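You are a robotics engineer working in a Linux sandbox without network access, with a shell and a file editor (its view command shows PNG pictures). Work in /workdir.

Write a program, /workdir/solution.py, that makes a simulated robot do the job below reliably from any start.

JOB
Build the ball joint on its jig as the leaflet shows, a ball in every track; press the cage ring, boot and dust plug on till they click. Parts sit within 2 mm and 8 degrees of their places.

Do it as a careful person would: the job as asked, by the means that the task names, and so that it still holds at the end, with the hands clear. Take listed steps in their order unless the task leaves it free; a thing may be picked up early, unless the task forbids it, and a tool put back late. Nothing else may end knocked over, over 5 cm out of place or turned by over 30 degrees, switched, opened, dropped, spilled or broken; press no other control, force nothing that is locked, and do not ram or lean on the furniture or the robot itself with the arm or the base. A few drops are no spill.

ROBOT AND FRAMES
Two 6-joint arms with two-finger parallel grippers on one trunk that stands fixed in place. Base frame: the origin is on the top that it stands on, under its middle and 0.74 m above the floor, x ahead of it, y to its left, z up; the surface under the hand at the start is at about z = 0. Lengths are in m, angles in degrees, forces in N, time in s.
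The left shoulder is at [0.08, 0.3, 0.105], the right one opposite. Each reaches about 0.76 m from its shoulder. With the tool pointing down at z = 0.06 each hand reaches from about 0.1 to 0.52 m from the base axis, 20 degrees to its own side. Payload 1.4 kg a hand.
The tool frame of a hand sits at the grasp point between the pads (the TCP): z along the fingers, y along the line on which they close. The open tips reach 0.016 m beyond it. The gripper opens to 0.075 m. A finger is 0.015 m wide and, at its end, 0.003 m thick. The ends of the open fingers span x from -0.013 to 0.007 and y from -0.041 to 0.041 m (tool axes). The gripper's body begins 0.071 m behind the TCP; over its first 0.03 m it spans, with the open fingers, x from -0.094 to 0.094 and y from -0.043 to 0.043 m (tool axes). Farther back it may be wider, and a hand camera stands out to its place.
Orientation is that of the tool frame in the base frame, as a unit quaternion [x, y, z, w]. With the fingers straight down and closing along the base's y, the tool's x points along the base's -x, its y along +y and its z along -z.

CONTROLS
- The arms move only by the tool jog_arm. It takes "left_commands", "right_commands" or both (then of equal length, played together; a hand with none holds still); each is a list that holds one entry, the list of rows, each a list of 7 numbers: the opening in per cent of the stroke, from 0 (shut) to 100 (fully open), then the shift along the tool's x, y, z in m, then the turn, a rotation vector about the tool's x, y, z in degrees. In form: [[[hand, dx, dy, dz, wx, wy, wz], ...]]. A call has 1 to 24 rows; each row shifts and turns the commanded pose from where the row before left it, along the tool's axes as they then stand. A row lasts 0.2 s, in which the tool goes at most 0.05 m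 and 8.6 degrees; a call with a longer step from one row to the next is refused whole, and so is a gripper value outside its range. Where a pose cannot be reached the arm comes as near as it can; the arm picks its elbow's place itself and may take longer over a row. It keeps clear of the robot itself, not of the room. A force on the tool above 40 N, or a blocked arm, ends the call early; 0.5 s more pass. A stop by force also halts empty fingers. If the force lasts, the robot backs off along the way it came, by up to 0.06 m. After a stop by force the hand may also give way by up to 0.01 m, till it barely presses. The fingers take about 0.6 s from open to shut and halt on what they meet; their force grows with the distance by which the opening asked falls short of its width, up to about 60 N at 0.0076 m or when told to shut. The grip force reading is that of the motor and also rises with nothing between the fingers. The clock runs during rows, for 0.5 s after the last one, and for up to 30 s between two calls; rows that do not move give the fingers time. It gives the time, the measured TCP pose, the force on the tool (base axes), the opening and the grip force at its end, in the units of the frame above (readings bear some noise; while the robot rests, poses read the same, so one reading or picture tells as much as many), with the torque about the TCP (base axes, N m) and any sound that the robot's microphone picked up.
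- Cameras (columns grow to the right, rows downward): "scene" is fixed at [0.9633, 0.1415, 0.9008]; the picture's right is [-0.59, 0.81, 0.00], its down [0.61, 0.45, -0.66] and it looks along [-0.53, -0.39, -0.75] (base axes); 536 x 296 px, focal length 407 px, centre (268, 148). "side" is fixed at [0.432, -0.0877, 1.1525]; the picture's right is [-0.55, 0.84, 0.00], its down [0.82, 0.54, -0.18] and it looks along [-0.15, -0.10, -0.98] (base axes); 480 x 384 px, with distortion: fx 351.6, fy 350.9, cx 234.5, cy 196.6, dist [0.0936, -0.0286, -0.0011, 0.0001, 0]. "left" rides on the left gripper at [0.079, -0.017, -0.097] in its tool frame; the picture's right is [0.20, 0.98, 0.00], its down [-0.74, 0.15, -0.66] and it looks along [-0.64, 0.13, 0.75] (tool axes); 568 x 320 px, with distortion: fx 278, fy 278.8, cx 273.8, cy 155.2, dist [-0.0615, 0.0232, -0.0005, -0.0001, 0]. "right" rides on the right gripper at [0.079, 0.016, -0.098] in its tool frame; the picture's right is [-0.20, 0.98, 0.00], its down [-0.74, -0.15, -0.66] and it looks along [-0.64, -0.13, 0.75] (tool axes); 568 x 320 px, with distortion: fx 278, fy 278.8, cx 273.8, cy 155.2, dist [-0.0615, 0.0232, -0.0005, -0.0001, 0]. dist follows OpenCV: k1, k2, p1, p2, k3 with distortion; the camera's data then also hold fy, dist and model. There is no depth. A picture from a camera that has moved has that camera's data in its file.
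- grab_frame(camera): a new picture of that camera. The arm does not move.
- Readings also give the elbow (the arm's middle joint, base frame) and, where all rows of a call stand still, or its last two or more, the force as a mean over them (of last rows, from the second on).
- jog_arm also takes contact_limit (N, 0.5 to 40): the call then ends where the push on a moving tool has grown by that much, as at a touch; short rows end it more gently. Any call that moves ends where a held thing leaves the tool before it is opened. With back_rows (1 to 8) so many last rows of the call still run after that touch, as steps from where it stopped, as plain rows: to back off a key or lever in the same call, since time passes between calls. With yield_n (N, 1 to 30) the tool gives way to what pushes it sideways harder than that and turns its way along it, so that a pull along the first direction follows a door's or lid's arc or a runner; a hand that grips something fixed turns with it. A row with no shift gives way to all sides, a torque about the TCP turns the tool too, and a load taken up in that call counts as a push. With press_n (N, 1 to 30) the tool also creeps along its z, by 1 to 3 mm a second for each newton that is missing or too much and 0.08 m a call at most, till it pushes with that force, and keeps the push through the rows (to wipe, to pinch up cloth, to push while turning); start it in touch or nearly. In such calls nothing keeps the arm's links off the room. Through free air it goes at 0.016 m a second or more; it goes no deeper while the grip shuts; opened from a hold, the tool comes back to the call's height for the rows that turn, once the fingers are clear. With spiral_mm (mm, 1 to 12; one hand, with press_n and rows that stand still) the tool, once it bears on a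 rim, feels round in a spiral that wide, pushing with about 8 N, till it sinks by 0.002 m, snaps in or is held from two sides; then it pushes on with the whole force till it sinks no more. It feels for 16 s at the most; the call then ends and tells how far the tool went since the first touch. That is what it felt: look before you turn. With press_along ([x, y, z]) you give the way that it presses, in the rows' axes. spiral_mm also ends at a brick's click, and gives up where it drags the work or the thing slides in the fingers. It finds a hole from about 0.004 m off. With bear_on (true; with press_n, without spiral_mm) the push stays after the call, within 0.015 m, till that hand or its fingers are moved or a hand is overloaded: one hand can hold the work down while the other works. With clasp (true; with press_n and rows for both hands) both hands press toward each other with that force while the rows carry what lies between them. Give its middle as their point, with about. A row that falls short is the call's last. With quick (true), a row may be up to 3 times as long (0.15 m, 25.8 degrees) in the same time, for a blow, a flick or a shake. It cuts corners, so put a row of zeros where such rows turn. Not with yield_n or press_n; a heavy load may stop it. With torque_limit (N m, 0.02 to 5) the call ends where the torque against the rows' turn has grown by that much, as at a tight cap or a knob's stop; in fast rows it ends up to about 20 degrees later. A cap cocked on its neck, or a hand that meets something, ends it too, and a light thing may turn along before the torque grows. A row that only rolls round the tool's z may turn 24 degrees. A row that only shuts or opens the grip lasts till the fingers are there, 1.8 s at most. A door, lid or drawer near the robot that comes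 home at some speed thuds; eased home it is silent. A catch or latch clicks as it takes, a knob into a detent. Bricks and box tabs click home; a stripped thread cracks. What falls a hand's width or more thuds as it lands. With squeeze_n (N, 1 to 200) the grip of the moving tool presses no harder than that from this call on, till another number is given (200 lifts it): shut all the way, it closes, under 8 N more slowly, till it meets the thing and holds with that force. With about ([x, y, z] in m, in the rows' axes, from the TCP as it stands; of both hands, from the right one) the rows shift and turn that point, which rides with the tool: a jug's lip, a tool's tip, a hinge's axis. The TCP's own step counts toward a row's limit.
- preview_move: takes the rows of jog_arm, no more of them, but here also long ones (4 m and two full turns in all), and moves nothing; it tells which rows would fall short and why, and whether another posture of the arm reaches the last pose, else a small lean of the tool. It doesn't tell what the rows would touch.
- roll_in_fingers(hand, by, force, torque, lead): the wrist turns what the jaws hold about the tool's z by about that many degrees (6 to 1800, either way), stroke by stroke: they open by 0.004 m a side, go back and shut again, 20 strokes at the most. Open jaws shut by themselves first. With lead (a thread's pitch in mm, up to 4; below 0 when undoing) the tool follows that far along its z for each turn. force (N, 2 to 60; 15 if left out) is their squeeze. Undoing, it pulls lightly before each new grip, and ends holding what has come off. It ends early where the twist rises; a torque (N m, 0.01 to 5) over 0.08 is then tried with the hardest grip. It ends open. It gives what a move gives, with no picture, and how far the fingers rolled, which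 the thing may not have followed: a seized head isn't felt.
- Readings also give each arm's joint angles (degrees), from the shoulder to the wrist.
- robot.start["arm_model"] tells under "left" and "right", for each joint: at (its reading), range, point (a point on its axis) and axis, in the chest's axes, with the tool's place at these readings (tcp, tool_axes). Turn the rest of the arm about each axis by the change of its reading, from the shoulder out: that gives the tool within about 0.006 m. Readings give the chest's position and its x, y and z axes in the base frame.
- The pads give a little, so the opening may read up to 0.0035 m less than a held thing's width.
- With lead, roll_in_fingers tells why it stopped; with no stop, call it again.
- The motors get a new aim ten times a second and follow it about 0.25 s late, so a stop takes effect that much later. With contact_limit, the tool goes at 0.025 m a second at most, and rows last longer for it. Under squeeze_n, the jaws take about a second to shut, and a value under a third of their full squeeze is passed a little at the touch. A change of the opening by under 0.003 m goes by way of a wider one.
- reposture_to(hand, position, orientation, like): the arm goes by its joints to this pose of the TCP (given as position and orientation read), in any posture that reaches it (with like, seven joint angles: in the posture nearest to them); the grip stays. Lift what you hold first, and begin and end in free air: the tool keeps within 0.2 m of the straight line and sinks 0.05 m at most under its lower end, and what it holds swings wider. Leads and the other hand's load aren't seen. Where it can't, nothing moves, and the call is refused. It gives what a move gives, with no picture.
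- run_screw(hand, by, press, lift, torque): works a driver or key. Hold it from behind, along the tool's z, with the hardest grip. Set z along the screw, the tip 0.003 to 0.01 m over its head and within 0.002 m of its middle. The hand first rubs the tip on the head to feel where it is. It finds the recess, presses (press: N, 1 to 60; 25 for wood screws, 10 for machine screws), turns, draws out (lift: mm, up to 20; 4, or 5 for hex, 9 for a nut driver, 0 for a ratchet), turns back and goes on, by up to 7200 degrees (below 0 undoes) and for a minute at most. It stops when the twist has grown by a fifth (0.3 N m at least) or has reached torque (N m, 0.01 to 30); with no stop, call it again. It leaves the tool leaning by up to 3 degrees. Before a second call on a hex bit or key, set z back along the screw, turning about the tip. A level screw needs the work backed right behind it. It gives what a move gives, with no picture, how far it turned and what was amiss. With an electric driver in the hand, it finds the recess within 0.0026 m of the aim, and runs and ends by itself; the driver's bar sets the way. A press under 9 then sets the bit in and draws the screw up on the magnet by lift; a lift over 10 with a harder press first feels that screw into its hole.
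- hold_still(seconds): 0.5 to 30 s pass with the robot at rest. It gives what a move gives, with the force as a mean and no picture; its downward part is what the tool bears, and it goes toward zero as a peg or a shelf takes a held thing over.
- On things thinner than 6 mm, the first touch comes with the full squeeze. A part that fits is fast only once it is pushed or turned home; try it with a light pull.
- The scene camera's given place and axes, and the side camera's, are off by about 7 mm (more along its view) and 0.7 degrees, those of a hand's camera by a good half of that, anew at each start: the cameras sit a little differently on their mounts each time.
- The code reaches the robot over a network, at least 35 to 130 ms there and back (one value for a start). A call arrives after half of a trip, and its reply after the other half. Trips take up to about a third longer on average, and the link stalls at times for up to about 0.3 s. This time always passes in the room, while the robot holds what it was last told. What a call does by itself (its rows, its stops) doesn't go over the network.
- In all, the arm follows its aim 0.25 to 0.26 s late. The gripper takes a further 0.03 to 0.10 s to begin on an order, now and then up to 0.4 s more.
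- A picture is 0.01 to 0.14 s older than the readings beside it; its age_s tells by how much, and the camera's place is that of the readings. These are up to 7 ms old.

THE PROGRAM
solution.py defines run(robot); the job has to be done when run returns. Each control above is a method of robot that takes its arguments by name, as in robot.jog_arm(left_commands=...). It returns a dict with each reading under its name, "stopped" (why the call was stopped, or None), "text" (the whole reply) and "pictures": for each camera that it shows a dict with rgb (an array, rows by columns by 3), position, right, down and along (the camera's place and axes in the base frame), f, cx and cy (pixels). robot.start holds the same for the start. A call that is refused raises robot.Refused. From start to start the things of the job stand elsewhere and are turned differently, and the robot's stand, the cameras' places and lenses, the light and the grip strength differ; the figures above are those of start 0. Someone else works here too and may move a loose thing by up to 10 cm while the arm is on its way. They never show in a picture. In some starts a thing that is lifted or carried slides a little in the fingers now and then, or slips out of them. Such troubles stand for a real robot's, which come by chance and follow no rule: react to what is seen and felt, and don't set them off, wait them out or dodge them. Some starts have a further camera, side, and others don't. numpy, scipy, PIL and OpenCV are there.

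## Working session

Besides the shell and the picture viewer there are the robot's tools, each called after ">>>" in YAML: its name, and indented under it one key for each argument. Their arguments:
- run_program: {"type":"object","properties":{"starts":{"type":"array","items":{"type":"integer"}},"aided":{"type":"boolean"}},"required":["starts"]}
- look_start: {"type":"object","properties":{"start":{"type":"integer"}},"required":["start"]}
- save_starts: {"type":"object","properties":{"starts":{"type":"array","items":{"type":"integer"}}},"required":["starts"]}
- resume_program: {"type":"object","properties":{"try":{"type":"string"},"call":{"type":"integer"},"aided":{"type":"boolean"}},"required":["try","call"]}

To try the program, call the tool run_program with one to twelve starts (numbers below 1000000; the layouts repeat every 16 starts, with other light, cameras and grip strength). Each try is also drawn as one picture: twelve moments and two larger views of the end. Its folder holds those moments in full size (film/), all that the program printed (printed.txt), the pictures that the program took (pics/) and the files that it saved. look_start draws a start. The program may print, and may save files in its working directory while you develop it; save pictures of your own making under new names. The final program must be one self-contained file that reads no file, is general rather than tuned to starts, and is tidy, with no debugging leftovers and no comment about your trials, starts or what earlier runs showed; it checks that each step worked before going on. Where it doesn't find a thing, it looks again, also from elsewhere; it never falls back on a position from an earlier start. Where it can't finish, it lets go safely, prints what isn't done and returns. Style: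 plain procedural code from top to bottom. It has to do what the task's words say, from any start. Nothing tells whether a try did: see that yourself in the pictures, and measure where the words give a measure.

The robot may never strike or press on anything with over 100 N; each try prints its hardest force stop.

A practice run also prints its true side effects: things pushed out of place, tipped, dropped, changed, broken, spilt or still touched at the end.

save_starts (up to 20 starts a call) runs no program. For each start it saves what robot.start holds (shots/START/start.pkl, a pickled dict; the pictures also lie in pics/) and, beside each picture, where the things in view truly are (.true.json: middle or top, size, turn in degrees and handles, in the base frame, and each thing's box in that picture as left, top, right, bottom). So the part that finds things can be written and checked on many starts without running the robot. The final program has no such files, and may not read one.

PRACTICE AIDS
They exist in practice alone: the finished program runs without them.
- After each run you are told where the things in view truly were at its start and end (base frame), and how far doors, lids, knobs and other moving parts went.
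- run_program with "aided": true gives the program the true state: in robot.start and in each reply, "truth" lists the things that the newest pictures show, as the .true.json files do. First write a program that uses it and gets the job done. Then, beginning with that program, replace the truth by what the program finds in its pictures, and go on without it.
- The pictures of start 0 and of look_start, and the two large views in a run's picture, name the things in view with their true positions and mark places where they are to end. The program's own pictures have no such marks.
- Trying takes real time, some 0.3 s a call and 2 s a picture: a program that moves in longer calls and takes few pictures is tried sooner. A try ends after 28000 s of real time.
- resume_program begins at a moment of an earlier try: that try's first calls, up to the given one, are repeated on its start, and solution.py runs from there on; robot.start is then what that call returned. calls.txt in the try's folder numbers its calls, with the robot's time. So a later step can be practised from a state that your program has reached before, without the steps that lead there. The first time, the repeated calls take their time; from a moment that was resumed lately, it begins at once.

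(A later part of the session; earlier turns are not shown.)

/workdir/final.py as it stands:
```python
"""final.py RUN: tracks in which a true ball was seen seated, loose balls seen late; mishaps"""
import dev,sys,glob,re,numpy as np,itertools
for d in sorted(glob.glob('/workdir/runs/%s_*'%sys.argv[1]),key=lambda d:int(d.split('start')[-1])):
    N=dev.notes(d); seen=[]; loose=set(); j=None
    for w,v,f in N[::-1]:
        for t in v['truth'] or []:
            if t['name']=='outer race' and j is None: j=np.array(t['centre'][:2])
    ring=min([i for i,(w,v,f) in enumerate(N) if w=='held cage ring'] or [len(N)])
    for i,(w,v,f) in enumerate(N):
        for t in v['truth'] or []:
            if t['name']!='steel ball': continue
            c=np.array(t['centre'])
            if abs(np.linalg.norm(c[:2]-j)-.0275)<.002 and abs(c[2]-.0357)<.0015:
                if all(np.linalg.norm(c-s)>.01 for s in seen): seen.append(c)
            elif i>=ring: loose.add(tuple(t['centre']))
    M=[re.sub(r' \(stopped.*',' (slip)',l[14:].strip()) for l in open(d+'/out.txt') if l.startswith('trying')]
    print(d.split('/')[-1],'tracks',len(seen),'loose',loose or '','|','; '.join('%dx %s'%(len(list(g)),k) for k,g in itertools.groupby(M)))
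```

>>> run_program:
  starts: [242,258,244,260,246,251,254,255,252,240,248,243]
  aided: true

```text
start 242: the program ran to its end; ended at 625 s after 542 calls; force stops 0; side effects: none; picture: runs/038_start242/film.png
truly, at the start (base frame, m): outer race middle [0.179, 0.531, 0.013], turned 73.0 degrees; ball cage middle [0.16, 0.213, 0.009], turned -130.0 degrees; inner race middle [0.411, 0.57, 0.017], turned 141.0 degrees; steel ball middle [0.288, 0.12, 0.008], turned 92.0 degrees; steel ball middle [0.344, 0.342, 0.008], turned 113.0 degrees; steel ball middle [0.425, -0.1, 0.008], turned -112.0 degrees; steel ball middle [0.167, 0.084, 0.008], turned -171.0 degrees; steel ball middle [0.556, 0.029, 0.008], turned 111.0 degrees; cage ring middle [0.369, 0.136, 0.006], turned -82.0 degrees; rubber boot middle [0.393, 0.028, 0.035], turned -180.0 degrees; dust plug middle [0.136, 0.403, 0.015], turned -168.0 degrees; leaflet middle [0.569, 0.285, 0.133], turned -85.0 degrees; stepped jaw middle [0.383, -0.119, 0.012], turned -87.0 degrees; stepped jaw middle [0.327, -0.119, 0.012], turned -96.0 degrees; leaflet middle [0.617, -0.4, 0.133], turned -90.0 degrees; stepped jaw middle [0.267, -0.119, 0.012], turned -86.0 degrees
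truly, at the end (base frame, m): outer race middle [0.283, 0.27, 0.033], turned 30.0 degrees; ball cage middle [0.283, 0.27, 0.034], turned 150.0 degrees; inner race middle [0.283, 0.27, 0.042], turned 90.0 degrees; steel ball middle [0.283, 0.243, 0.036], turned -157.0 degrees; steel ball middle [0.307, 0.284, 0.036], turned -52.0 degrees; steel ball middle [0.259, 0.256, 0.036], turned -89.0 degrees; steel ball middle [0.307, 0.256, 0.036], turned -175.0 degrees; cage ring middle [0.283, 0.27, 0.05], turned -68.0 degrees; rubber boot middle [0.283, 0.27, 0.074], turned -136.0 degrees; dust plug middle [0.283, 0.27, 0.113], turned 100.0 degrees; setting ring middle [0.266, -0.57, 0.013], turned 180.0 degrees; probe cradle middle [0.353, -0.552, 0.018], turned -95.0 degrees; roller middle [0.128, 0.712, 0.016], turned -90.0 degrees; probe cradle middle [0.408, -0.552, 0.018], turned -87.0 degrees; roller middle [0.128, 0.745, 0.016], turned -90.0 degrees; gauge probe middle [0.293, -0.684, 0.018], turned -90.0 degrees
DONE

start 258: the program ran to its end; ended at 595 s after 532 calls; force stops 0; side effects: none; picture: runs/038_start258/film.png
truly, at the start (base frame, m): outer race middle [0.179, 0.531, 0.013], turned 73.0 degrees; ball cage middle [0.16, 0.213, 0.009], turned -130.0 degrees; inner race middle [0.411, 0.57, 0.017], turned 141.0 degrees; steel ball middle [0.344, 0.342, 0.008], turned 113.0 degrees; steel ball middle [0.425, -0.1, 0.008], turned -112.0 degrees; steel ball middle [0.167, 0.084, 0.008], turned -171.0 degrees; steel ball middle [0.238, 0.299, 0.018], turned 31.0 degrees; cage ring middle [0.369, 0.136, 0.006], turned -82.0 degrees; rubber boot middle [0.393, 0.028, 0.035], turned -180.0 degrees; dust plug middle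 [0.136, 0.403, 0.015], turned -168.0 degrees; leaflet middle [0.569, 0.285, 0.133], turned -85.0 degrees; stepped jaw middle [0.383, -0.119, 0.012], turned -87.0 degrees; stepped jaw middle [0.327, -0.119, 0.012], turned -96.0 degrees; leaflet middle [0.617, -0.4, 0.133], turned -90.0 degrees; stepped jaw middle [0.267, -0.119, 0.012], turned -86.0 degrees; probe cradle middle [0.408, -0.552, 0.018], turned -87.0 degrees
truly, at the end (base frame, m): outer race middle [0.283, 0.27, 0.033], turned 30.0 degrees; inner race middle [0.283, 0.27, 0.042], turned 90.0 degrees; steel ball middle [0.283, 0.297, 0.036], turned -38.0 degrees; steel ball middle [0.283, 0.242, 0.036], turned -6.0 degrees; steel ball middle [0.259, 0.283, 0.036], turned -158.0 degrees; cage ring middle [0.283, 0.269, 0.05], turned -68.0 degrees; rubber boot middle [0.283, 0.27, 0.074], turned -152.0 degrees; dust plug middle [0.283, 0.27, 0.113], turned -153.0 degrees; stepped jaw middle [0.383, -0.119, 0.012], turned -87.0 degrees; stepped jaw middle [0.327, -0.119, 0.012], turned -96.0 degrees; leaflet middle [0.617, -0.4, 0.133], turned -90.0 degrees; stepped jaw middle [0.267, -0.119, 0.012], turned -86.0 degrees; roller middle [0.128, 0.712, 0.016], turned -90.0 degrees; probe cradle middle [0.408, -0.552, 0.018], turned -87.0 degrees; probe cradle middle [0.353, -0.552, 0.018], turned -95.0 degrees; roller middle [0.128, 0.745, 0.016], turned -90.0 degrees
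DONE

start 244: the program ran to its end; ended at 546 s after 499 calls; force stops 0; side effects: none; picture: runs/038_start244/film.png
truly, at the start (base frame, m): outer race middle [0.098, -0.084, 0.013], turned -90.0 degrees; ball cage middle [0.139, 0.101, 0.009], turned 56.0 degrees; inner race middle [0.239, 0.03, 0.017], turned -27.0 degrees; steel ball middle [0.338, -0.2, 0.008], turned -160.0 degrees; steel ball middle [0.261, -0.231, 0.008], turned 9.0 degrees; steel ball middle [0.325, 0.013, 0.008], turned 35.0 degrees; steel ball middle [0.252, -0.145, 0.018], turned -10.0 degrees; steel ball middle [0.329, -0.041, 0.008], turned -176.0 degrees; steel ball middle [0.149, -0.269, 0.008], turned -2.0 degrees; cage ring middle [0.127, -0.207, 0.006], turned 52.0 degrees; rubber boot middle [0.457, -0.146, 0.035], turned -43.0 degrees; dust plug middle [-0.012, 0.099, 0.015], turned 140.0 degrees; ball holder middle [0.373, -0.284, 0.005], turned -45.0 degrees; stepped jaw middle [0.485, -0.39, 0.012], turned -41.0 degrees; stepped jaw middle [0.527, -0.347, 0.012], turned -51.0 degrees; stepped jaw middle [0.567, -0.308, 0.012], turned -42.0 degrees
truly, at the end (base frame, m): outer race middle [0.222, -0.104, 0.033], turned -105.0 degrees; ball cage middle [0.221, -0.104, 0.034], turned 75.0 degrees; inner race middle [0.221, -0.104, 0.042], turned -45.0 degrees; steel ball middle [0.241, -0.123, 0.036], turned -23.0 degrees; steel ball middle [0.195, -0.111, 0.036], turned 3.0 degrees; steel ball middle [0.228, -0.077, 0.036], turned -8.0 degrees; steel ball middle [0.202, -0.084, 0.036], turned -177.0 degrees; steel ball middle [0.215, -0.131, 0.036], turned 170.0 degrees; steel ball middle [0.248, -0.097, 0.036], turned 51.0 degrees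; cage ring middle [0.221, -0.104, 0.05], turned 34.0 degrees; rubber boot middle [0.222, -0.104, 0.074], turned -14.0 degrees; dust plug middle [0.221, -0.104, 0.113], turned 154.0 degrees; ball holder middle [0.373, -0.284, 0.005], turned -45.0 degrees; stepped jaw middle [0.485, -0.39, 0.012], turned -41.0 degrees; stepped jaw middle [0.527, -0.347, 0.012], turned -51.0 degrees; thumb nut middle [-0.136, 0.211, 0.007], turned -135.0 degrees
DONE

start 260: the program ran to its end; ended at 684 s after 608 calls; force stops 0; side effects: none; picture: runs/038_start260/film.png
truly, at the start (base frame, m): outer race middle [0.098, -0.084, 0.013], turned -90.0 degrees; ball cage middle [0.139, 0.101, 0.009], turned 56.0 degrees; inner race middle [0.239, 0.03, 0.017], turned -27.0 degrees; steel ball middle [0.338, -0.2, 0.008], turned -160.0 degrees; steel ball middle [0.261, -0.231, 0.008], turned 9.0 degrees; steel ball middle [0.325, 0.013, 0.008], turned 35.0 degrees; steel ball middle [0.252, -0.145, 0.018], turned -10.0 degrees; steel ball middle [0.329, -0.041, 0.008], turned -176.0 degrees; steel ball middle [0.149, -0.269, 0.008], turned -2.0 degrees; cage ring middle [0.127, -0.207, 0.006], turned 52.0 degrees; rubber boot middle [0.457, -0.146, 0.035], turned -43.0 degrees; dust plug middle [-0.012, 0.099, 0.015], turned 140.0 degrees; ball holder middle [0.373, -0.284, 0.005], turned -45.0 degrees; stepped jaw middle [0.485, -0.39, 0.012], turned -41.0 degrees; stepped jaw middle [0.527, -0.347, 0.012], turned -51.0 degrees; stepped jaw middle [0.567, -0.308, 0.012], turned -42.0 degrees
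truly, at the end (base frame, m): outer race middle [0.221, -0.104, 0.033], turned -45.0 degrees; ball cage middle [0.221, -0.104, 0.034], turned 15.0 degrees; inner race middle [0.221, -0.104, 0.042], turned -45.0 degrees; steel ball middle [0.195, -0.111, 0.036], turned 162.0 degrees; steel ball middle [0.202, -0.084, 0.036], turned -53.0 degrees; steel ball middle [0.228, -0.078, 0.036], turned -11.0 degrees; steel ball middle [0.241, -0.123, 0.036], turned 171.0 degrees; steel ball middle [0.214, -0.131, 0.036], turned 173.0 degrees; steel ball middle [0.248, -0.097, 0.036], turned 44.0 degrees; cage ring middle [0.221, -0.104, 0.05], turned 153.0 degrees; rubber boot middle [0.221, -0.104, 0.074], turned 2.0 degrees; dust plug middle [0.221, -0.104, 0.113], turned 164.0 degrees; ball holder middle [0.373, -0.284, 0.005], turned -45.0 degrees; stepped jaw middle [0.485, -0.39, 0.012], turned -41.0 degrees; stepped jaw middle [0.527, -0.347, 0.012], turned -51.0 degrees; stepped jaw middle [0.567, -0.308, 0.012], turned -42.0 degrees
DONE

start 246: the program ran to its end; ended at 776 s after 639 calls; force stops 0; side effects: none; picture: runs/038_start246/film.png
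truly, at the start (base frame, m): outer race middle [0.22, 0.473, 0.013], turned 157.0 degrees; ball cage middle [0.429, 0.049, 0.009], turned 180.0 degrees; inner race middle [0.176, 0.129, 0.017], turned -66.0 degrees; steel ball middle [0.411, -0.165, 0.008], turned -121.0 degrees; steel ball middle [0.118, 0.128, 0.008], turned 133.0 degrees; steel ball middle [0.382, 0.108, 0.008], turned -16.0 degrees; cage ring middle [0.406, 0.164, 0.006], turned -88.0 degrees; rubber boot middle [0.323, 0.036, 0.035], turned 180.0 degrees; dust plug middle [0.316, 0.402, 0.015], turned -179.0 degrees; stepped jaw middle [0.383, -0.219, 0.012], turned -87.0 degrees; stepped jaw middle [0.327, -0.219, 0.012], turned -96.0 degrees; stepped jaw middle [0.267, -0.219, 0.012], turned -86.0 degrees; leaflet middle [0.59, 0.073, 0.133], turned -90.0 degrees; ball holder middle [0.263, -0.065, 0.005], turned -90.0 degrees; leaflet middle [0.617, -0.5, 0.133], turned -90.0 degrees; thumb nut middle [0.253, 0.645, 0.007], turned -180.0 degrees
truly, at the end (base frame, m): outer race middle [0.283, 0.17, 0.033], turned 30.0 degrees; ball cage middle [0.283, 0.17, 0.034], turned 150.0 degrees; inner race middle [0.283, 0.17, 0.042], turned -90.0 degrees; cage ring middle [0.283, 0.17, 0.05], turned -147.0 degrees; rubber boot middle [0.283, 0.17, 0.074], turned 151.0 degrees; dust plug middle [0.283, 0.17, 0.113], turned 121.0 degrees; roller middle [0.128, 0.612, 0.016], turned -90.0 degrees; roller middle [0.128, 0.645, 0.016], turned -90.0 degrees; thumb nut middle [0.253, 0.645, 0.007], turned -180.0 degrees; setting ring middle [0.266, -0.67, 0.013], turned 180.0 degrees; roller middle [0.128, 0.678, 0.016], turned -90.0 degrees; roller rest middle [0.128, 0.678, 0.01], turned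 -90.0 degrees; probe cradle middle [0.353, -0.652, 0.018], turned -95.0 degrees; stepped jaw middle [0.267, -0.219, 0.012], turned -86.0 degrees; roller middle [0.128, 0.711, 0.016], turned -90.0 degrees; thumb nut middle [0.253, 0.715, 0.007], turned -180.0 degrees
DONE

start 251: the program ran to its end; ended at 556 s after 525 calls; force stops 0; side effects: none; picture: runs/038_start251/film.png
truly, at the start (base frame, m): outer race middle [0.158, 0.056, 0.013], turned 74.0 degrees; ball cage middle [0.279, 0.314, 0.009], turned 109.0 degrees; inner race middle [0.372, 0.298, 0.017], turned 114.0 degrees; steel ball middle [0.33, 0.205, 0.018], turned -7.0 degrees; steel ball middle [0.239, 0.055, 0.008], turned 79.0 degrees; steel ball middle [0.317, 0.132, 0.018], turned -83.0 degrees; steel ball middle [0.139, 0.191, 0.008], turned 7.0 degrees; steel ball middle [0.087, -0.124, 0.008], turned -41.0 degrees; steel ball middle [0.387, 0.014, 0.008], turned 151.0 degrees; cage ring middle [0.323, 0.057, 0.006], turned -65.0 degrees; rubber boot middle [0.492, -0.11, 0.035], turned -136.0 degrees; dust plug middle [0.412, 0.123, 0.015], turned -125.0 degrees; stepped jaw middle [0.383, -0.219, 0.012], turned -87.0 degrees; stepped jaw middle [0.327, -0.219, 0.012], turned -96.0 degrees; stepped jaw middle [0.267, -0.219, 0.012], turned -86.0 degrees; leaflet middle [0.593, 0.195, 0.133], turned -101.0 degrees
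truly, at the end (base frame, m): outer race middle [0.283, 0.17, 0.033], turned 90.0 degrees; ball cage middle [0.283, 0.17, 0.034], turned 89.0 degrees; inner race middle [0.283, 0.17, 0.042], turned 90.0 degrees; steel ball middle [0.307, 0.156, 0.035], turned -91.0 degrees; steel ball middle [0.259, 0.184, 0.036], turned 91.0 degrees; steel ball middle [0.259, 0.156, 0.036], turned -17.0 degrees; steel ball middle [0.306, 0.184, 0.036], turned 56.0 degrees; steel ball middle [0.283, 0.143, 0.036], turned 138.0 degrees; steel ball middle [0.283, 0.197, 0.036], turned 83.0 degrees; cage ring middle [0.283, 0.17, 0.05], turned -65.0 degrees; rubber boot middle [0.283, 0.17, 0.074], turned -120.0 degrees; dust plug middle [0.283, 0.17, 0.113], turned -62.0 degrees; roller middle [0.128, 0.612, 0.016], turned -90.0 degrees; roller middle [0.128, 0.645, 0.016], turned -90.0 degrees; thumb nut middle [0.253, 0.645, 0.007], turned -180.0 degrees; setting ring middle [0.266, -0.67, 0.013], turned 180.0 degrees
DONE

start 254: the program ran to its end; ended at 602 s after 511 calls; force stops 0; side effects: none; picture: runs/038_start254/film.png
truly, at the start (base frame, m): outer race middle [0.005, -0.149, 0.013], turned 153.0 degrees; ball cage middle [0.104, 0.042, 0.009], turned 85.0 degrees; inner race middle [0.363, -0.116, 0.017], turned -62.0 degrees; steel ball middle [0.262, -0.277, 0.008], turned -79.0 degrees; steel ball middle [0.358, -0.547, 0.008], turned -139.0 degrees; steel ball middle [0.429, -0.347, 0.018], turned 22.0 degrees; steel ball middle [0.481, -0.233, 0.008], turned 175.0 degrees; steel ball middle [0.475, -0.286, 0.008], turned -48.0 degrees; cage ring middle [0.3, -0.044, 0.006], turned -129.0 degrees; rubber boot middle [0.174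, -0.355, 0.035], turned -20.0 degrees; dust plug middle [0.351, -0.215, 0.015], turned 23.0 degrees; ball holder middle [0.373, -0.355, 0.005], turned -45.0 degrees; stepped jaw middle [0.527, -0.418, 0.012], turned -51.0 degrees; stepped jaw middle [0.485, -0.461, 0.012], turned -41.0 degrees; stepped jaw middle [0.567, -0.378, 0.012], turned -42.0 degrees; leaflet middle [0.559, -0.057, 0.133], turned -45.0 degrees
truly, at the end (base frame, m): outer race middle [0.222, -0.174, 0.033], turned -45.0 degrees; ball cage middle [0.221, -0.174, 0.034], turned -165.0 degrees; inner race middle [0.221, -0.175, 0.042], turned -104.0 degrees; steel ball middle [0.195, -0.182, 0.036], turned -23.0 degrees; steel ball middle [0.248, -0.167, 0.036], turned -57.0 degrees; steel ball middle [0.229, -0.147, 0.036], turned 33.0 degrees; steel ball middle [0.215, -0.201, 0.036], turned 3.0 degrees; cage ring middle [0.221, -0.174, 0.05], turned -159.0 degrees; rubber boot middle [0.222, -0.174, 0.074], turned 81.0 degrees; dust plug middle [0.222, -0.174, 0.113], turned 37.0 degrees; ball holder middle [0.369, -0.355, 0.005], turned -45.0 degrees; leaflet middle [-0.179, 0.528, 0.133], turned -45.0 degrees; stepped jaw middle [0.485, -0.461, 0.012], turned -41.0 degrees; thumb nut middle [-0.136, 0.14, 0.007], turned -135.0 degrees; stepped jaw middle [0.527, -0.418, 0.012], turned -51.0 degrees; thumb nut middle [-0.185, 0.19, 0.007], turned -135.0 degrees
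DONE

start 255: the program ran to its end; ended at 626 s after 546 calls; force stops 0; side effects: none; picture: runs/038_start255/film.png
truly, at the start (base frame, m): outer race middle [0.138, -0.089, 0.013], turned 79.0 degrees; ball cage middle [0.34, -0.249, 0.009], turned -149.0 degrees; inner race middle [0.469, 0.022, 0.017], turned 168.0 degrees; steel ball middle [0.649, -0.136, 0.008], turned -124.0 degrees; steel ball middle [0.479, -0.085, 0.008], turned 93.0 degrees; steel ball middle [0.383, -0.047, 0.018], turned -68.0 degrees; steel ball middle [0.665, -0.185, 0.008], turned -160.0 degrees; steel ball middle [0.429, -0.035, 0.008], turned 26.0 degrees; steel ball middle [0.543, 0.058, 0.008], turned -63.0 degrees; cage ring middle [0.132, 0.053, 0.006], turned -158.0 degrees; rubber boot middle [0.345, 0.133, 0.035], turned -161.0 degrees; dust plug middle [0.334, -0.165, 0.015], turned -166.0 degrees; leaflet middle [0.353, 0.347, 0.133], turned -2.0 degrees; ball holder middle [0.565, -0.037, 0.005], turned 0.0 degrees; stepped jaw middle [0.719, -0.033, 0.012], turned 4.0 degrees
truly, at the end (base frame, m): outer race middle [0.33, -0.017, 0.033], turned 60.0 degrees; ball cage middle [0.33, -0.017, 0.034], turned -120.0 degrees; inner race middle [0.33, -0.017, 0.042], turned 180.0 degrees; steel ball middle [0.357, -0.017, 0.036], turned -143.0 degrees; steel ball middle [0.343, -0.041, 0.036], turned 6.0 degrees; steel ball middle [0.302, -0.017, 0.036], turned 43.0 degrees; steel ball middle [0.316, 0.007, 0.036], turned -52.0 degrees; steel ball middle [0.316, -0.041, 0.036], turned 57.0 degrees; steel ball middle [0.344, 0.007, 0.036], turned 9.0 degrees; cage ring middle [0.33, -0.017, 0.05], turned 159.0 degrees; rubber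 boot middle [0.33, -0.017, 0.074], turned -155.0 degrees; dust plug middle [0.33, -0.017, 0.113], turned -148.0 degrees; leaflet middle [0.353, 0.347, 0.133], turned -2.0 degrees; roller middle [-0.112, -0.172, 0.016], turned 0.0 degrees
DONE

start 252: the program ran to its end; ended at 582 s after 509 calls; force stops 0; side effects: none; picture: runs/038_start252/film.png
truly, at the start (base frame, m): outer race middle [0.128, 0.127, 0.013], turned 28.0 degrees; ball cage middle [0.253, -0.059, 0.009], turned -137.0 degrees; inner race middle [0.256, 0.258, 0.017], turned -108.0 degrees; steel ball middle [0.484, -0.216, 0.008], turned -36.0 degrees; steel ball middle [0.124, -0.053, 0.018], turned -145.0 degrees; steel ball middle [0.319, -0.119, 0.008], turned 149.0 degrees; steel ball middle [0.379, -0.146, 0.008], turned 155.0 degrees; steel ball middle [0.429, -0.079, 0.008], turned -3.0 degrees; steel ball middle [0.434, 0.046, 0.008], turned 67.0 degrees; cage ring middle [0.366, -0.01, 0.006], turned -161.0 degrees; rubber boot middle [0.294, -0.207, 0.035], turned 172.0 degrees; dust plug middle [0.339, 0.171, 0.015], turned -106.0 degrees; stepped jaw middle [0.383, -0.319, 0.012], turned -87.0 degrees; stepped jaw middle [0.327, -0.319, 0.012], turned -96.0 degrees; stepped jaw middle [0.267, -0.319, 0.012], turned -86.0 degrees; leaflet middle [0.567, 0.117, 0.133], turned -88.0 degrees
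truly, at the end (base frame, m): outer race middle [0.283, 0.07, 0.033], turned 30.0 degrees; ball cage middle [0.283, 0.07, 0.034], turned -90.0 degrees; inner race middle [0.283, 0.07, 0.042], turned -150.0 degrees; steel ball middle [0.307, 0.083, 0.036], turned -17.0 degrees; steel ball middle [0.283, 0.042, 0.036], turned -125.0 degrees; steel ball middle [0.283, 0.097, 0.036], turned 114.0 degrees; steel ball middle [0.307, 0.057, 0.036], turned -59.0 degrees; steel ball middle [0.259, 0.057, 0.036], turned -178.0 degrees; steel ball middle [0.259, 0.084, 0.036], turned -172.0 degrees; cage ring middle [0.283, 0.07, 0.05], turned -89.0 degrees; rubber boot middle [0.283, 0.07, 0.074], turned -143.0 degrees; dust plug middle [0.283, 0.07, 0.113], turned -120.0 degrees; roller middle [0.128, 0.512, 0.016], turned -90.0 degrees; roller middle [0.128, 0.545, 0.016], turned -90.0 degrees; roller middle [0.128, 0.578, 0.016], turned -90.0 degrees; roller rest middle [0.128, 0.578, 0.01], turned -90.0 degrees
DONE

start 240: the program ran to its end; ended at 605 s after 574 calls; force stops 0; side effects: none; picture: runs/038_start240/film.png
truly, at the start (base frame, m): outer race middle [0.179, -0.026, 0.013], turned -32.0 degrees; ball cage middle [0.103, 0.092, 0.009], turned 113.0 degrees; inner race middle [0.482, -0.084, 0.017], turned 26.0 degrees; steel ball middle [0.535, -0.151, 0.008], turned 123.0 degrees; steel ball middle [0.17, 0.059, 0.008], turned 82.0 degrees; steel ball middle [0.237, 0.082, 0.008], turned 37.0 degrees; cage ring middle [0.207, -0.194, 0.006], turned 121.0 degrees; rubber boot middle [0.454, 0.085, 0.035], turned -126.0 degrees; dust plug middle [0.386, -0.139, 0.015], turned -134.0 degrees; ball holder middle [0.565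, -0.037, 0.005], turned 0.0 degrees; stepped jaw middle [0.719, 0.083, 0.012], turned 3.0 degrees; stepped jaw middle [0.719, 0.027, 0.012], turned -6.0 degrees; stepped jaw middle [0.719, -0.033, 0.012], turned 4.0 degrees
truly, at the end (base frame, m): outer race middle [0.33, -0.017, 0.033], turned -60.0 degrees; ball cage middle [0.33, -0.017, 0.034], turned 61.0 degrees; inner race middle [0.33, -0.017, 0.042], turned 60.0 degrees; steel ball middle [0.316, 0.007, 0.036], turned -42.0 degrees; steel ball middle [0.344, -0.041, 0.036], turned 89.0 degrees; cage ring middle [0.33, -0.017, 0.05], turned 141.0 degrees; rubber boot middle [0.33, -0.017, 0.074], turned -140.0 degrees; dust plug middle [0.33, -0.017, 0.113], turned -118.0 degrees; roller middle [-0.112, -0.172, 0.016], turned 0.0 degrees
DONE

start 248: the program ran to its end; ended at 611 s after 552 calls; force stops 0; side effects: none; picture: runs/038_start248/film.png
truly, at the start (base frame, m): outer race middle [0.383, -0.222, 0.013], turned 5.0 degrees; ball cage middle [0.339, 0.08, 0.009], turned 68.0 degrees; inner race middle [0.124, 0.037, 0.017], turned -96.0 degrees; steel ball middle [0.192, 0.144, 0.008], turned 162.0 degrees; steel ball middle [0.575, -0.237, 0.008], turned 51.0 degrees; steel ball middle [0.483, -0.097, 0.008], turned -9.0 degrees; steel ball middle [0.472, 0.0, 0.008], turned 78.0 degrees; steel ball middle [0.639, -0.027, 0.008], turned 162.0 degrees; steel ball middle [0.43, 0.007, 0.008], turned 80.0 degrees; cage ring middle [0.197, -0.128, 0.006], turned 165.0 degrees; rubber boot middle [0.548, 0.096, 0.035], turned -135.0 degrees; dust plug middle [0.231, -0.039, 0.015], turned -112.0 degrees; leaflet middle [0.463, 0.321, 0.133], turned -9.0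 degrees; ball holder middle [0.565, -0.037, 0.005], turned 0.0 degrees; stepped jaw middle [0.719, 0.083, 0.012], turned 3.0 degrees; stepped jaw middle [0.719, 0.027, 0.012], turned -6.0 degrees
truly, at the end (base frame, m): outer race middle [0.33, -0.017, 0.033], turned 60.0 degrees; ball cage middle [0.33, -0.017, 0.034], turned 60.0 degrees; inner race middle [0.33, -0.017, 0.042], turned -120.0 degrees; steel ball middle [0.316, 0.007, 0.036], turned 58.0 degrees; steel ball middle [0.344, 0.006, 0.036], turned 116.0 degrees; steel ball middle [0.344, -0.041, 0.036], turned 94.0 degrees; steel ball middle [0.302, -0.017, 0.036], turned 54.0 degrees; steel ball middle [0.357, -0.017, 0.036], turned 124.0 degrees; steel ball middle [0.317, -0.041, 0.036], turned 137.0 degrees; cage ring middle [0.33, -0.017, 0.05], turned 150.0 degrees; rubber boot middle [0.33, -0.017, 0.074], turned -150.0 degrees; dust plug middle [0.33, -0.017, 0.113], turned -82.0 degrees; leaflet middle [0.463, 0.321, 0.133], turned -9.0 degrees; roller middle [-0.112, -0.172, 0.016], turned 0.0 degrees
DONE

start 243: the program ran to its end; ended at 704 s after 650 calls; force stops 0; side effects: none; picture: runs/038_start243/film.png
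truly, at the start (base frame, m): outer race middle [0.121, 0.047, 0.013], turned 48.0 degrees; ball cage middle [-0.064, 0.092, 0.009], turned -119.0 degrees; inner race middle [0.051, 0.144, 0.017], turned -156.0 degrees; steel ball middle [0.493, 0.284, 0.008], turned 49.0 degrees; steel ball middle [0.187, 0.352, 0.008], turned 60.0 degrees; steel ball middle [0.433, 0.264, 0.008], turned 171.0 degrees; steel ball middle [0.269, 0.28, 0.008], turned 63.0 degrees; steel ball middle [0.491, 0.385, 0.008], turned -134.0 degrees; steel ball middle [0.334, 0.2, 0.008], turned 139.0 degrees; cage ring middle [0.284, 0.138, 0.006], turned -86.0 degrees; rubber boot middle [0.224, 0.442, 0.035], turned -84.0 degrees; dust plug middle [0.119, 0.389, 0.015], turned -60.0 degrees; ball holder middle [0.355, 0.373, 0.005], turned 45.0 degrees; stepped jaw middle [0.461, 0.485, 0.012], turned 49.0 degrees; stepped jaw middle [0.418, 0.527, 0.012], turned 39.0 degrees; stepped jaw middle [0.378, 0.567, 0.012], turned 48.0 degrees
truly, at the end (base frame, m): outer race middle [0.175, 0.221, 0.033], turned -75.0 degrees; ball cage middle [0.175, 0.221, 0.034], turned -15.0 degrees; inner race middle [0.175, 0.221, 0.042], turned -76.0 degrees; steel ball middle [0.148, 0.229, 0.036], turned 35.0 degrees; steel ball middle [0.155, 0.202, 0.036], turned 156.0 degrees; steel ball middle [0.201, 0.214, 0.036], turned 152.0 degrees; steel ball middle [0.195, 0.24, 0.036], turned 54.0 degrees; steel ball middle [0.182, 0.194, 0.036], turned 117.0 degrees; cage ring middle [0.175, 0.221, 0.05], turned -40.0 degrees; rubber boot middle [0.175, 0.221, 0.074], turned -128.0 degrees; dust plug middle [0.174, 0.222, 0.114], turned -88.0 degrees; leaflet middle [0.014, 0.514, 0.133], turned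 50.0 degrees; ball holder middle [0.355, 0.373, 0.005], turned 45.0 degrees; stepped jaw middle [0.378, 0.567, 0.012], turned 48.0 degrees; stepped jaw middle [0.418, 0.527, 0.012], turned 39.0 degrees; stepped jaw middle [0.461, 0.485, 0.012], turned 49.0 degrees
DONE
```

```bash
cd /workdir; python3 final.py 038; for d in runs/038_start*; do echo == $d; grep -n "trying\|not in its" $d/out.txt | cut -c1-200; done
```

```text
038_start240 tracks 6 loose  | 1x the outer race is not where it was seen
038_start242 tracks 6 loose  | 1x the left hand has come down on something
038_start243 tracks 6 loose  | 2x the ball cage cannot be made out in the fingers; 1x the left arm fell short; 1x there is no clear way for the ball; 1x the hand cannot get to the dust plug; 2x the left arm fell short
038_start244 tracks 6 loose  | 
038_start246 tracks 6 loose  | 2x the ball is not where it was seen; 1x the inner race is not where it was seen; 1x the inner race does not go in
038_start248 tracks 6 loose  | 1x the boot did not click
038_start251 tracks 6 loose  | 
038_start252 tracks 6 loose  | 1x the inner race is not where it was seen
038_start254 tracks 6 loose  | 1x the ball is not where it was seen
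038_start255 tracks 6 loose  | 
038_start258 tracks 6 loose  | 1x the left arm fell short
038_start260 tracks 6 loose  | 1x the inner race is not where it was seen; 2x there is no clear way for the dust plug; 1x the dust plug has to be taken anew; 2x the left hand has come down on something
== runs/038_start240
30:trying again: the outer race is not where it was seen
== runs/038_start242
27:trying again: the left hand has come down on something
== runs/038_start243
49:trying again: the ball cage cannot be made out in the fingers
60:trying again: the ball cage cannot be made out in the fingers
233:trying again: the left arm fell short
234:trying again: there is no clear way for the ball
294:trying again: the hand cannot get to the dust plug
297:trying again: the left arm fell short
300:trying again: the left arm fell short
== runs/038_start244
== runs/038_start246
29:trying again: the ball is not where it was seen
45:trying again: the ball is not where it was seen
103:trying again: the inner race is not where it was seen
127:trying again: the inner race does not go in
== runs/038_start248
261:trying again: the boot did not click
== runs/038_start251
== runs/038_start252
62:trying again: the inner race is not where it was seen
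== runs/038_start254
151:trying again: the ball is not where it was seen
== runs/038_start255
== runs/038_start258
66:trying again: the left arm fell short
== runs/038_start260
77:trying again: the inner race is not where it was seen
298:trying again: there is no clear way for the dust plug
299:trying again: there is no clear way for the dust plug
300:trying again: the dust plug has to be taken anew
317:trying again: the left hand has come down on something
320:trying again: the left hand has come down on something
```

```bash
cd /workdir; c() { sed -n "$2,$3p" runs/038_start$1/out.txt | cut -c1-175; echo ----; }; c 243 36 75; c 243 228 240; c 243 288 325; c 260 288 335; c 242 18 45
```

```text
SNAP 80 ball cage clock 220
85 #30 ball cage 0.74 246 [-79.71  89.72   2.79] y-28.3 t1.2 TRUE c [-64.  92.   9.] d [-15.53  -2.21   3.04] yaw -29.0 tilt 0
87 #31 ball cage 0.75 241 [-78.01  91.65   1.  ] y-28.4 t0.7 TRUE c [-64.  92.   9.] d [-13.91  -0.34   1.25] yaw -29.0 tilt 0
89 #32 ball cage 0.72 232 [-77.04  92.18   0.39] y-28.5 t0.4 TRUE c [-64.  92.   9.] d [-12.97   0.16   0.64] yaw -29.0 tilt 0
91     shut on ball cage 54.7 tips 8.9 
93 #33 held ball cage 0.73 226 [-78.36  94.57  13.85] y-29.2 t1.0 TRUE c [-65.  95.  22.] d [-13.27  -0.55   1.1 ] yaw -30.0 tilt 0
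98 #34 held ball cage 0.67 226 [160.62 224.57  59.19] y15.6 t0.4 TRUE c [175. 221.  69.] d [-14.44   3.6   -0.56] yaw 15.0 tilt 1
98 #35 jig 0.67 418 [160.02 225.36  -1.23] y15.6 t0.6 
107 #36 held ball cage 0.70 225 [160.25 224.49  49.56] y16.7 t0.4 TRUE c [174. 222.  59.] d [-13.71   2.55  -0.19] yaw 16.0 tilt 0
107 #37 jig 0.69 409 [160.28 223.73   0.03] y15.4 t0.1 
107  off [ 0.75  0.28 49.54] 1.2 tilt 0.5 
109 #38 held ball cage 0.49 184 [159.76 223.69  39.25] y15.4 t0.7 TRUE c [174. 221.  48.] d [-14.2    2.58   0.5 ] yaw 15.0 tilt 1
109 #39 held ball cage 0.49 184 [159.75 223.69  39.26] y15.4 t0.8 TRUE c [174. 221.  48.] d [-14.2    2.57   0.51] yaw 15.0 tilt 1
trying again: the ball cage cannot be made out in the fingers
114 #40 held ball cage 0.66 224 [162.12 223.01  58.82] y15.9 t0.9 TRUE c [175. 220.  68.] d [-12.98   3.13   0.07] yaw 15.0 tilt 1
114 #41 jig 0.67 424 [161.33 224.2   -0.42] y15.8 t0.1 
122 #42 held ball cage 0.67 226 [161.63 224.53  51.01] y15.9 t0.6 TRUE c [176. 221.  60.] d [-14.44   3.6    0.26] yaw 15.0 tilt 1
122 #43 jig 0.69 419 [160.11 224.11   0.05] y15.8 t0.2 
122  off [ 0.81 -1.27 50.97] 0.1 tilt 0.7 
129 #44 held ball cage 0.68 226 [160.64 222.8   49.55] y15.6 t0.4 TRUE c [175. 221.  59.] d [-14.36   1.86  -0.2 ] yaw 15.0 tilt 0
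129 #45 jig 0.70 417 [160.21 223.55  -0.11] y15.5 t0.1 
129  off [-0.64 -0.52 49.66] 0.1 tilt 0.4 
131 #46 held ball cage 0.49 180 [160.56 224.01  38.55] y16.0 t0.6 TRUE c [175. 221.  48.] d [-14.42   2.92  -0.21] yaw 15.0 tilt 1
131 #47 held ball cage 0.49 180 [160.55 224.01  38.55] y16.1 t0.6 TRUE c [175. 221.  48.] d [-14.43   2.91  -0.2 ] yaw 15.0 tilt 1
trying again: the ball cage cannot be made out in the fingers
136 #48 held ball cage 0.67 225 [161.17 222.66  57.91] y15.6 t0.7 TRUE c [175. 220.  67.] d [-13.92   2.74   0.16] yaw 15.0 tilt 1
136 #49 jig 0.67 432 [160.88 224.12  -0.35] y15.7 t0.1 
140 #50 held ball cage 0.70 224 [160.51 224.16  48.41] y15.8 t0.7 TRUE c [175. 221.  58.] d [-14.38   3.12  -0.34] yaw 15.0 tilt 1
140 #51 jig 0.70 411 [160.61 223.95  -0.27] y15.7 t0.0 
140  off [ 0.23  0.13 48.64] 0.1 tilt 0.7 
142 #52 held ball cage 0.51 183 [160.39 223.43  39.17] y15.7 t0.8 TRUE c [175. 221.  48.] d [-14.64   2.31   0.42] yaw 15.0 tilt 1
142 #53 jig 0.74 434 [160.   223.45  -0.  ] y15.6 t0.1 
142  down [ 0.01 -0.27 39.19] 0.1 tilt 0.8 of 38.6  
146 #54 jig 0.68 581 [160.22 223.98  -0.03] y15.6 t0.2 
146 #55 mounted ball cage 0.49 115 [159.79 222.6   25.76] y16.6 t0.6 TRUE c [175. 221.  34.] d [-15.22   1.5    1.01] yaw 15.0 tilt 0
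149 #56 jig 0.68 984 [157.97 222.5    0.8 ] y15.7 t0.5 
149 #57 mounted ball cage 0.57 197 [160.89 223.4   25.72] y15.9 t0.2 TRUE c [175. 221.  34.] d [-14.08   2.37   0.97] yaw 15.0 tilt 0
SNAP 149 inner race clock 220
153 #58 inner race 0.59 190 [ 37.82 141.61  -1.45] y-4.1 t1.3 TRUE c [ 51. 144.  17.] d [-13.14  -2.76  -1.46] yaw -6.0 tilt 0
155 #59 inner race 0.55 188 [ 36.93 139.65  -0.52] y-4.7 t0.6 TRUE c [ 51. 144.  17.] d [-13.91  -4.42  -0.52] yaw -6.0 tilt 0
----
394 #133 jig 0.75 559 [159.93 222.04  -0.16] y15.5 t0.1 
394  off [-0.22 -2.55 50.  ] -0.3 tilt 1.3 
401 #134 held ball 0.00 0 [154.35 251.05  49.72] y-14.4 t0.8 TRUE c [170. 248.  58.] d [-15.68   2.95  -0.78] yaw -26.0 tilt 16
401 #135 jig 0.76 553 [159.28 223.7   -0.57] y15.6 t0.2 
401  off [ 0.29 -2.43 50.17] 0.0 tilt 0.8 
trying again: the left arm fell short
trying again: there is no clear way for the ball
415 #136 held ball 0.00 0 [147.37 249.39  65.39] y-13.8 t1.7 TRUE c [162. 246.  72.] d [-14.43   3.47   0.89] yaw -27.0 tilt 9
415 #137 jig 0.72 696 [160.61 223.37  -0.98] y15.5 t0.0 
426 #138 held ball 0.00 0 [152.59 252.2   49.68] y-14.4 t0.4 TRUE c [167. 249.  56.] d [-14.42   3.16   1.18] yaw -27.0 tilt 10
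426 #139 jig 0.74 620 [160.9  222.41  -0.41] y15.7 t0.3 
426  off [ 3.24 -0.12 50.15] -0.0 tilt 0.5 
433 #140 held ball 0.00 0 [152.21 252.04  49.61] y-14.6 t0.8 TRUE c [167. 249.  56.] d [-14.79   2.94   1.11] yaw -27.0 tilt 11
----
530 #175 jig 0.75 168 [160.46 223.58  -0.06] y15.6 t0.0 
530  down [-0.76  0.04 43.29] -0.2 tilt 0.5 of 43.5  
531  press 5 [-0.73 -0.03 39.26] snap 
535 #176 jig 0.73 485 [160.94 222.87   0.46] y15.6 t0.1 
535 #177 mounted boot 0.79 337 [160.04 223.15  38.93] y15.5 t0.8 TRUE c [174. 221.  74.] d [-13.47   2.06  -0.32] yaw 22.0 tilt 0
SNAP 535 dust plug clock 220
trying again: the hand cannot get to the dust plug
569 #178 dust plug 0.72 88 [100.69 393.14   1.33] y1.8 t0.9 TRUE c [119. 389.  15.] d [-18.4    4.35   0.83] yaw -30.0 tilt 0
571 #179 dust plug 0.71 82 [ 99.58 393.27   2.05] y0.2 t0.3 TRUE c [119. 389.  15.] d [-19.41   4.36   1.55] yaw -30.0 tilt 0
trying again: the left arm fell short
579 #180 dust plug 0.62 88 [105.21 394.17  -0.24] y1.7 t0.4 TRUE c [119. 389.  15.] d [-13.84   5.08  -0.74] yaw -30.0 tilt 0
581 #181 dust plug 0.65 87 [104.19 393.31   0.28] y1.8 t0.6 TRUE c [119. 389.  15.] d [-14.95   4.26  -0.22] yaw -30.0 tilt 0
trying again: the left arm fell short
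590 #182 dust plug 0.74 86 [102.72 393.81   1.09] y1.8 t0.3 TRUE c [119. 389.  15.] d [-16.32   4.76   0.59] yaw -30.0 tilt 0
592 #183 dust plug 0.73 84 [102.09 392.86   0.71] y1.9 t0.4 TRUE c [119. 389.  15.] d [-17.02   3.88   0.21] yaw -30.0 tilt 0
594 #184 dust plug 0.68 73 [102.36 393.01  -0.44] y1.9 t0.7 TRUE c [119. 389.  15.] d [-16.81   3.94  -0.94] yaw -30.0 tilt 0
595     shut on dust plug 14.7 tips 14.3 
597 #185 held dust plug 0.66 46 [101.19 393.19  14.85] y1.8 t1.1 TRUE c [117. 390.  29.] d [-16.08   3.14   0.35] yaw -30.0 tilt 1
610 #186 dust plug 0.75 87 [202.75  61.87   0.46] y0.7 t1.1 TRUE c [217.  60.  15.] d [-13.99   1.8   -0.04] yaw -28.0 tilt 0
612 #187 dust plug 0.71 86 [203.6   61.72  -0.23] y0.4 t0.2 TRUE c [217.  60.  15.] d [-13.45   1.71  -0.73] yaw -28.0 tilt 0
614 #188 dust plug 0.71 75 [203.28  61.38  -1.45] y-0.0 t0.0 TRUE c [217.  60.  15.] d [-13.71   1.38  -1.95] yaw -28.0 tilt 0
615     shut on dust plug 14.6 tips 14.1 
617 #189 held dust plug 0.64 53 [203.46  62.46  13.54] y-0.0 t2.6 TRUE c [217.  60.  28.] d [-13.27   1.85   0.02] yaw -28.0 tilt 0
622 #190 held dust plug 0.58 53 [159.12 224.7  119.84] y-29.3 t1.3 TRUE c [173. 224. 135.] d [-13.6    0.54  -0.67] yaw 3.0 tilt 3
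622 #191 jig 0.72 382 [161.39 222.39   0.81] y15.6 t0.1 
631 #192 held dust plug 0.58 53 [159.26 223.74 111.48] y-29.0 t1.4 TRUE c [174. 221. 126.] d [-14.4    2.63  -0.03] yaw 3.0 tilt 4
631 #193 jig 0.72 371 [160.92 223.75   0.1 ] y15.6 t0.2 
631  off [ -1.4  -0.5 111.4] 0.4 tilt 1.5 
638 #194 held dust plug 0.55 53 [160.19 223.64 110.58] y-29.1 t0.8 TRUE c [175. 222. 126.] d [-14.66   1.5   -0.92] yaw 2.0 tilt 5
638 #195 jig 0.72 352 [160.62 223.04   0.07] y15.5 t0.1 
638  off [ -0.57   0.36 110.51] 0.4 tilt 0.8 
640 #196 held dust plug 0.54 54 [158.36 223.75 105.62] y-29.5 t0.6 TRUE c [174. 222. 121.] d [-15.55   1.86  -0.88] yaw 2.0 tilt 6
640 #197 jig 0.77 361 [160.43 222.66   0.01] y15.4 t0.2 
640  down [ -2.31  -0.16 105.61] 0.0 tilt 0.5 of 103.0  
641  press 5 [ -2.97  -0.67 100.77]  
642  press 9 [-3.09 -0.3  99.83]  
643  press 14 [-3.35 -1.08 97.75]  
644  press 20 [-3.72 -0.98 96.53] snap 
----
493 #176 observe b-183,174:0.15 b480,-407:0.03 b88,-391:0.05 b26,206:0.07 b197,-163:0.00 plug-15,99:0.12 b-111,30:0.05 
493 #177 observe b-183,174:0.15 b480,-407:0.03 b88,-391:0.05 b26,206:0.07 b197,-163:0.00 plug-15,99:0.12 b-111,30:0.05 b417,258:0.03 b163,-121:0.02 
493 #178 observe b-183,174:0.15 b480,-407:0.03 b88,-391:0.05 b26,206:0.07 b197,-163:0.00 plug-15,99:0.12 b-111,30:0.05 b417,258:0.03 
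493 #179 observe b-183,174:0.15 b480,-407:0.03 b88,-391:0.05 b197,-163:0.00 b-111,30:0.05 b417,258:0.03 plug-18,98:0.28 
498 #180 observe b-183,174:0.15 b480,-407:0.03 b88,-391:0.05 b197,-163:0.00 b-111,30:0.05 b417,258:0.03 plug-18,98:0.28 b145,-288:0.01 
504 #181 dust plug 0.85 90 [-18.18  96.61   4.56] y-8.6 t1.5 TRUE c [-12.  99.  15.] d [-6.3  -2.75  4.06] yaw -10.0 tilt 0
506 #182 dust plug 0.84 83 [-17.63  97.99   1.03] y-8.3 t1.2 TRUE c [-12.  99.  15.] d [-5.33 -1.04  0.53] yaw -10.0 tilt 0
508 #183 dust plug 0.80 77 [-16.3   98.07   1.03] y-8.3 t0.9 TRUE c [-12.  99.  15.] d [-4.1  -0.99  0.53] yaw -10.0 tilt 0
509     shut on dust plug 14.6 tips 13.9 
511 #184 held dust plug 0.80 41 [-14.73  98.57  15.02] y-8.3 t0.8 TRUE c [-12.  98.  29.] d [-2.61  0.4   0.52] yaw -10.0 tilt 0
trying again: there is no clear way for the dust plug
trying again: there is no clear way for the dust plug
trying again: the dust plug has to be taken anew
530 #185 dust plug 0.77 88 [-28.3  155.43   0.62] y0.1 t0.8 TRUE c [-22. 156.  15.] d [-6.26 -0.36  0.12] yaw -2.0 tilt 0
532 #186 dust plug 0.71 88 [-27.84 157.05  -0.1 ] y0.0 t0.4 TRUE c [-22. 156.  15.] d [-5.84  1.15 -0.6 ] yaw -2.0 tilt 0
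534 #187 dust plug 0.67 74 [-28.26 156.87  -0.2 ] y-0.0 t0.3 TRUE c [-22. 156.  15.] d [-6.27  0.93 -0.7 ] yaw -2.0 tilt 0
535     shut on dust plug 14.6 tips 14.6 
537 #188 held dust plug 0.61 53 [-26.78 157.65  15.6 ] y-0.6 t0.6 TRUE c [-20. 157.  29.] d [-6.94  0.68  1.1 ] yaw -2.0 tilt 2
544 #189 held dust plug 0.66 53 [ 214.6  -102.09  122.74] y14.8 t0.2 TRUE c [ 221. -104.  136.] d [-6.45  1.92  1.24] yaw 14.0 tilt 1
544 #190 jig 0.75 361 [ 215.19 -103.03    1.3 ] y-14.6 t0.0 
552 #191 held dust plug 0.64 53 [ 213.84 -100.72  117.89] y15.0 t1.2 TRUE c [ 220. -103.  132.] d [-6.03  2.01  0.39] yaw 14.0 tilt 1
552 #192 jig 0.74 364 [ 215.18 -103.15    0.33] y-14.7 t0.1 
552  off [ -0.59   2.49 117.58] -0.2 tilt 1.3 
559 #193 held dust plug 0.65 53 [ 213.85 -101.45  115.04] y15.5 t0.4 TRUE c [ 220. -104.  129.] d [-6.06  2.58  0.54] yaw 15.0 tilt 2
559 #194 jig 0.76 351 [ 215.2  -102.62    0.18] y-14.9 t0.1 
559  off [ -0.96   1.43 114.87] 0.4 tilt 0.4 
566 #195 held dust plug 0.69 53 [ 215.47 -102.45  110.81] y14.7 t0.8 TRUE c [ 223. -105.  124.] d [-7.66  2.41  1.31] yaw 15.0 tilt 2
566 #196 jig 0.76 348 [ 213.62 -103.02    0.78] y-15.0 t0.1 
566  off [  1.76  -0.   110.08] -0.3 tilt 0.9 
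trying again: the left hand has come down on something
575 #197 held dust plug 0.66 53 [ 215.28 -101.56  122.5 ] y-29.6 t0.6 TRUE c [ 222. -103.  137.] d [-6.73  1.61 -0.  ] yaw -30.0 tilt 2
575 #198 jig 0.76 342 [ 215.41 -103.2    -0.3 ] y-14.9 t0.1 
trying again: the left hand has come down on something
585 #199 held dust plug 0.67 53 [ 214.95 -102.76  121.61] y15.4 t1.2 TRUE c [ 220. -104.  136.] d [-5.05  1.55  0.11] yaw 14.0 tilt 2
585 #200 jig 0.75 330 [ 216.01 -103.4     0.85] y-14.9 t0.1 
593 #201 held dust plug 0.63 53 [ 215.38 -102.27  112.36] y15.2 t0.8 TRUE c [ 222. -105.  126.] d [-6.47  2.6   0.86] yaw 14.0 tilt 1
593 #202 jig 0.74 356 [ 215.47 -102.19    0.71] y-14.9 t0.1 
593  off [  0.04  -0.01 111.69] 0.2 tilt 0.8 
595 #203 held dust plug 0.66 53 [ 214.06 -100.86  107.53] y14.7 t0.3 TRUE c [ 221. -104.  121.] d [-6.96  3.05  1.03] yaw 14.0 tilt 2
595 #204 jig 0.78 369 [ 214.88 -102.72    0.25] y-15.1 t0.2 
595  down [ -0.32   2.06 107.31] -0.2 tilt 0.3 of 103.0  
599 #205 held dust plug 0.69 53 [ 214.36 -100.58  104.82] y15.1 t0.8 TRUE c [ 221. -104.  119.] d [-6.54  3.23  0.31] yaw 14.0 tilt 2
599 #206 jig 0.77 370 [ 215.37 -102.9    -0.07] y-15.0 t0.1 
599  down [ -0.33   2.49 104.89] 0.1 tilt 0.9 of 103.0  
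600  press 5 [ -0.83   2.76 102.71]  
601  press 9 [-0.5   2.86 96.91] snap 
605 #207 jig 0.71 376 [ 215.48 -102.61    0.1 ] y-15.1 t0.4 
605 #208 mounted dust plug 0.70 87 [ 215.15 -101.98   98.94] y14.9 t2.1 TRUE c [ 221. -104.  113.] d [-6.04  2.51  0.43] yaw 14.0 tilt 2
----
49 #17 jig 0.80 184 [290.24 270.79  -2.8 ] y-0.1 t0.8 
49 #18 ball 3.1 0.99 0 [247.23 298.28   9.71] y0.0 t0.0 TRUE c [238. 299.  18.] d [ 9.23 -0.72 -0.79] yaw 1.0 tilt 0
49     ball at [247.29 298.21  10.  ] 
51 #19 jig 0.81 230 [292.1  267.02   1.38] y-0.3 t0.3 
51 #20 ball 2.0 1.05 0 [247.76 298.46   9.95] y0.0 t0.0 TRUE c [238. 299.  18.] d [ 9.76 -0.54 -0.55] yaw 1.0 tilt 0
51     ball at [247.62 298.37  10.  ] 
58 #21 jig 0.81 235 [292.27 268.3   -0.04] y-0.2 t0.1 
58 #22 ball 3.0 1.09 0 [247.64 298.33   9.99] y0.0 t0.0 TRUE c [238. 299.  18.] d [ 9.64 -0.67 -0.51] yaw 1.0 tilt 0
58     ball at [247.63 298.34  10.  ] 
trying again: the left hand has come down on something
66 #23 jig 0.81 198 [291.23 268.44   0.01] y-0.1 t0.4 
66 #24 ball 2.0 0.89 0 [247.14 298.04  10.04] y0.0 t0.0 TRUE c [238. 299.  18.] d [ 9.14 -0.96 -0.46] yaw 1.0 tilt 0
66     ball at [247.12 298.05  10.  ] 
68 #25 jig 0.82 231 [291.99 268.31  -0.01] y-0.2 t0.1 
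68 #26 ball 1.7 0.96 0 [246.99 297.77   9.91] y0.0 t0.0 TRUE c [238. 299.  18.] d [ 8.99 -1.23 -0.59] yaw 1.0 tilt 0
68     ball at [247.05 297.84  10.  ] 
73 #27 jig 0.83 232 [292.29 268.32   0.15] y-0.1 t0.1 
73 #28 ball 2.7 1.02 0 [246.9  297.56   9.91] y0.0 t0.0 TRUE c [238. 299.  18.] d [ 8.9  -1.44 -0.59] yaw 1.0 tilt 0
73     ball at [246.98 297.66  10.  ] 
74     pad margin 5.2 
75     shut on ball 13.8 tips 0.6 
77 #29 held ball 0.00 0 [244.83 297.26  25.23] y-0.2 t0.2 TRUE c [236. 299.  33.] d [ 8.84 -1.71 -0.27] yaw 1.0 tilt 3
missing []
SNAP 85 outer race clock 220
89 #30 outer race 0.65 389 [186.07 533.07   2.1 ] y-17.2 t1.1 TRUE c [179. 531.  13.] d [7.18 1.85 2.1 ] yaw -17.0 tilt 0
91 #31 outer race 0.64 367 [186.16 531.49   0.42] y-17.3 t0.8 TRUE c [179. 531.  13.] d [7.29 0.36 0.42] yaw -17.0 tilt 0
93 #32 outer race 0.66 346 [185.82 531.08   0.45] y-17.1 t0.7 TRUE c [179. 531.  13.] d [ 6.91 -0.05  0.45] yaw -17.0 tilt 0
96     shut on outer race 11.9 tips 10.1 
----
```

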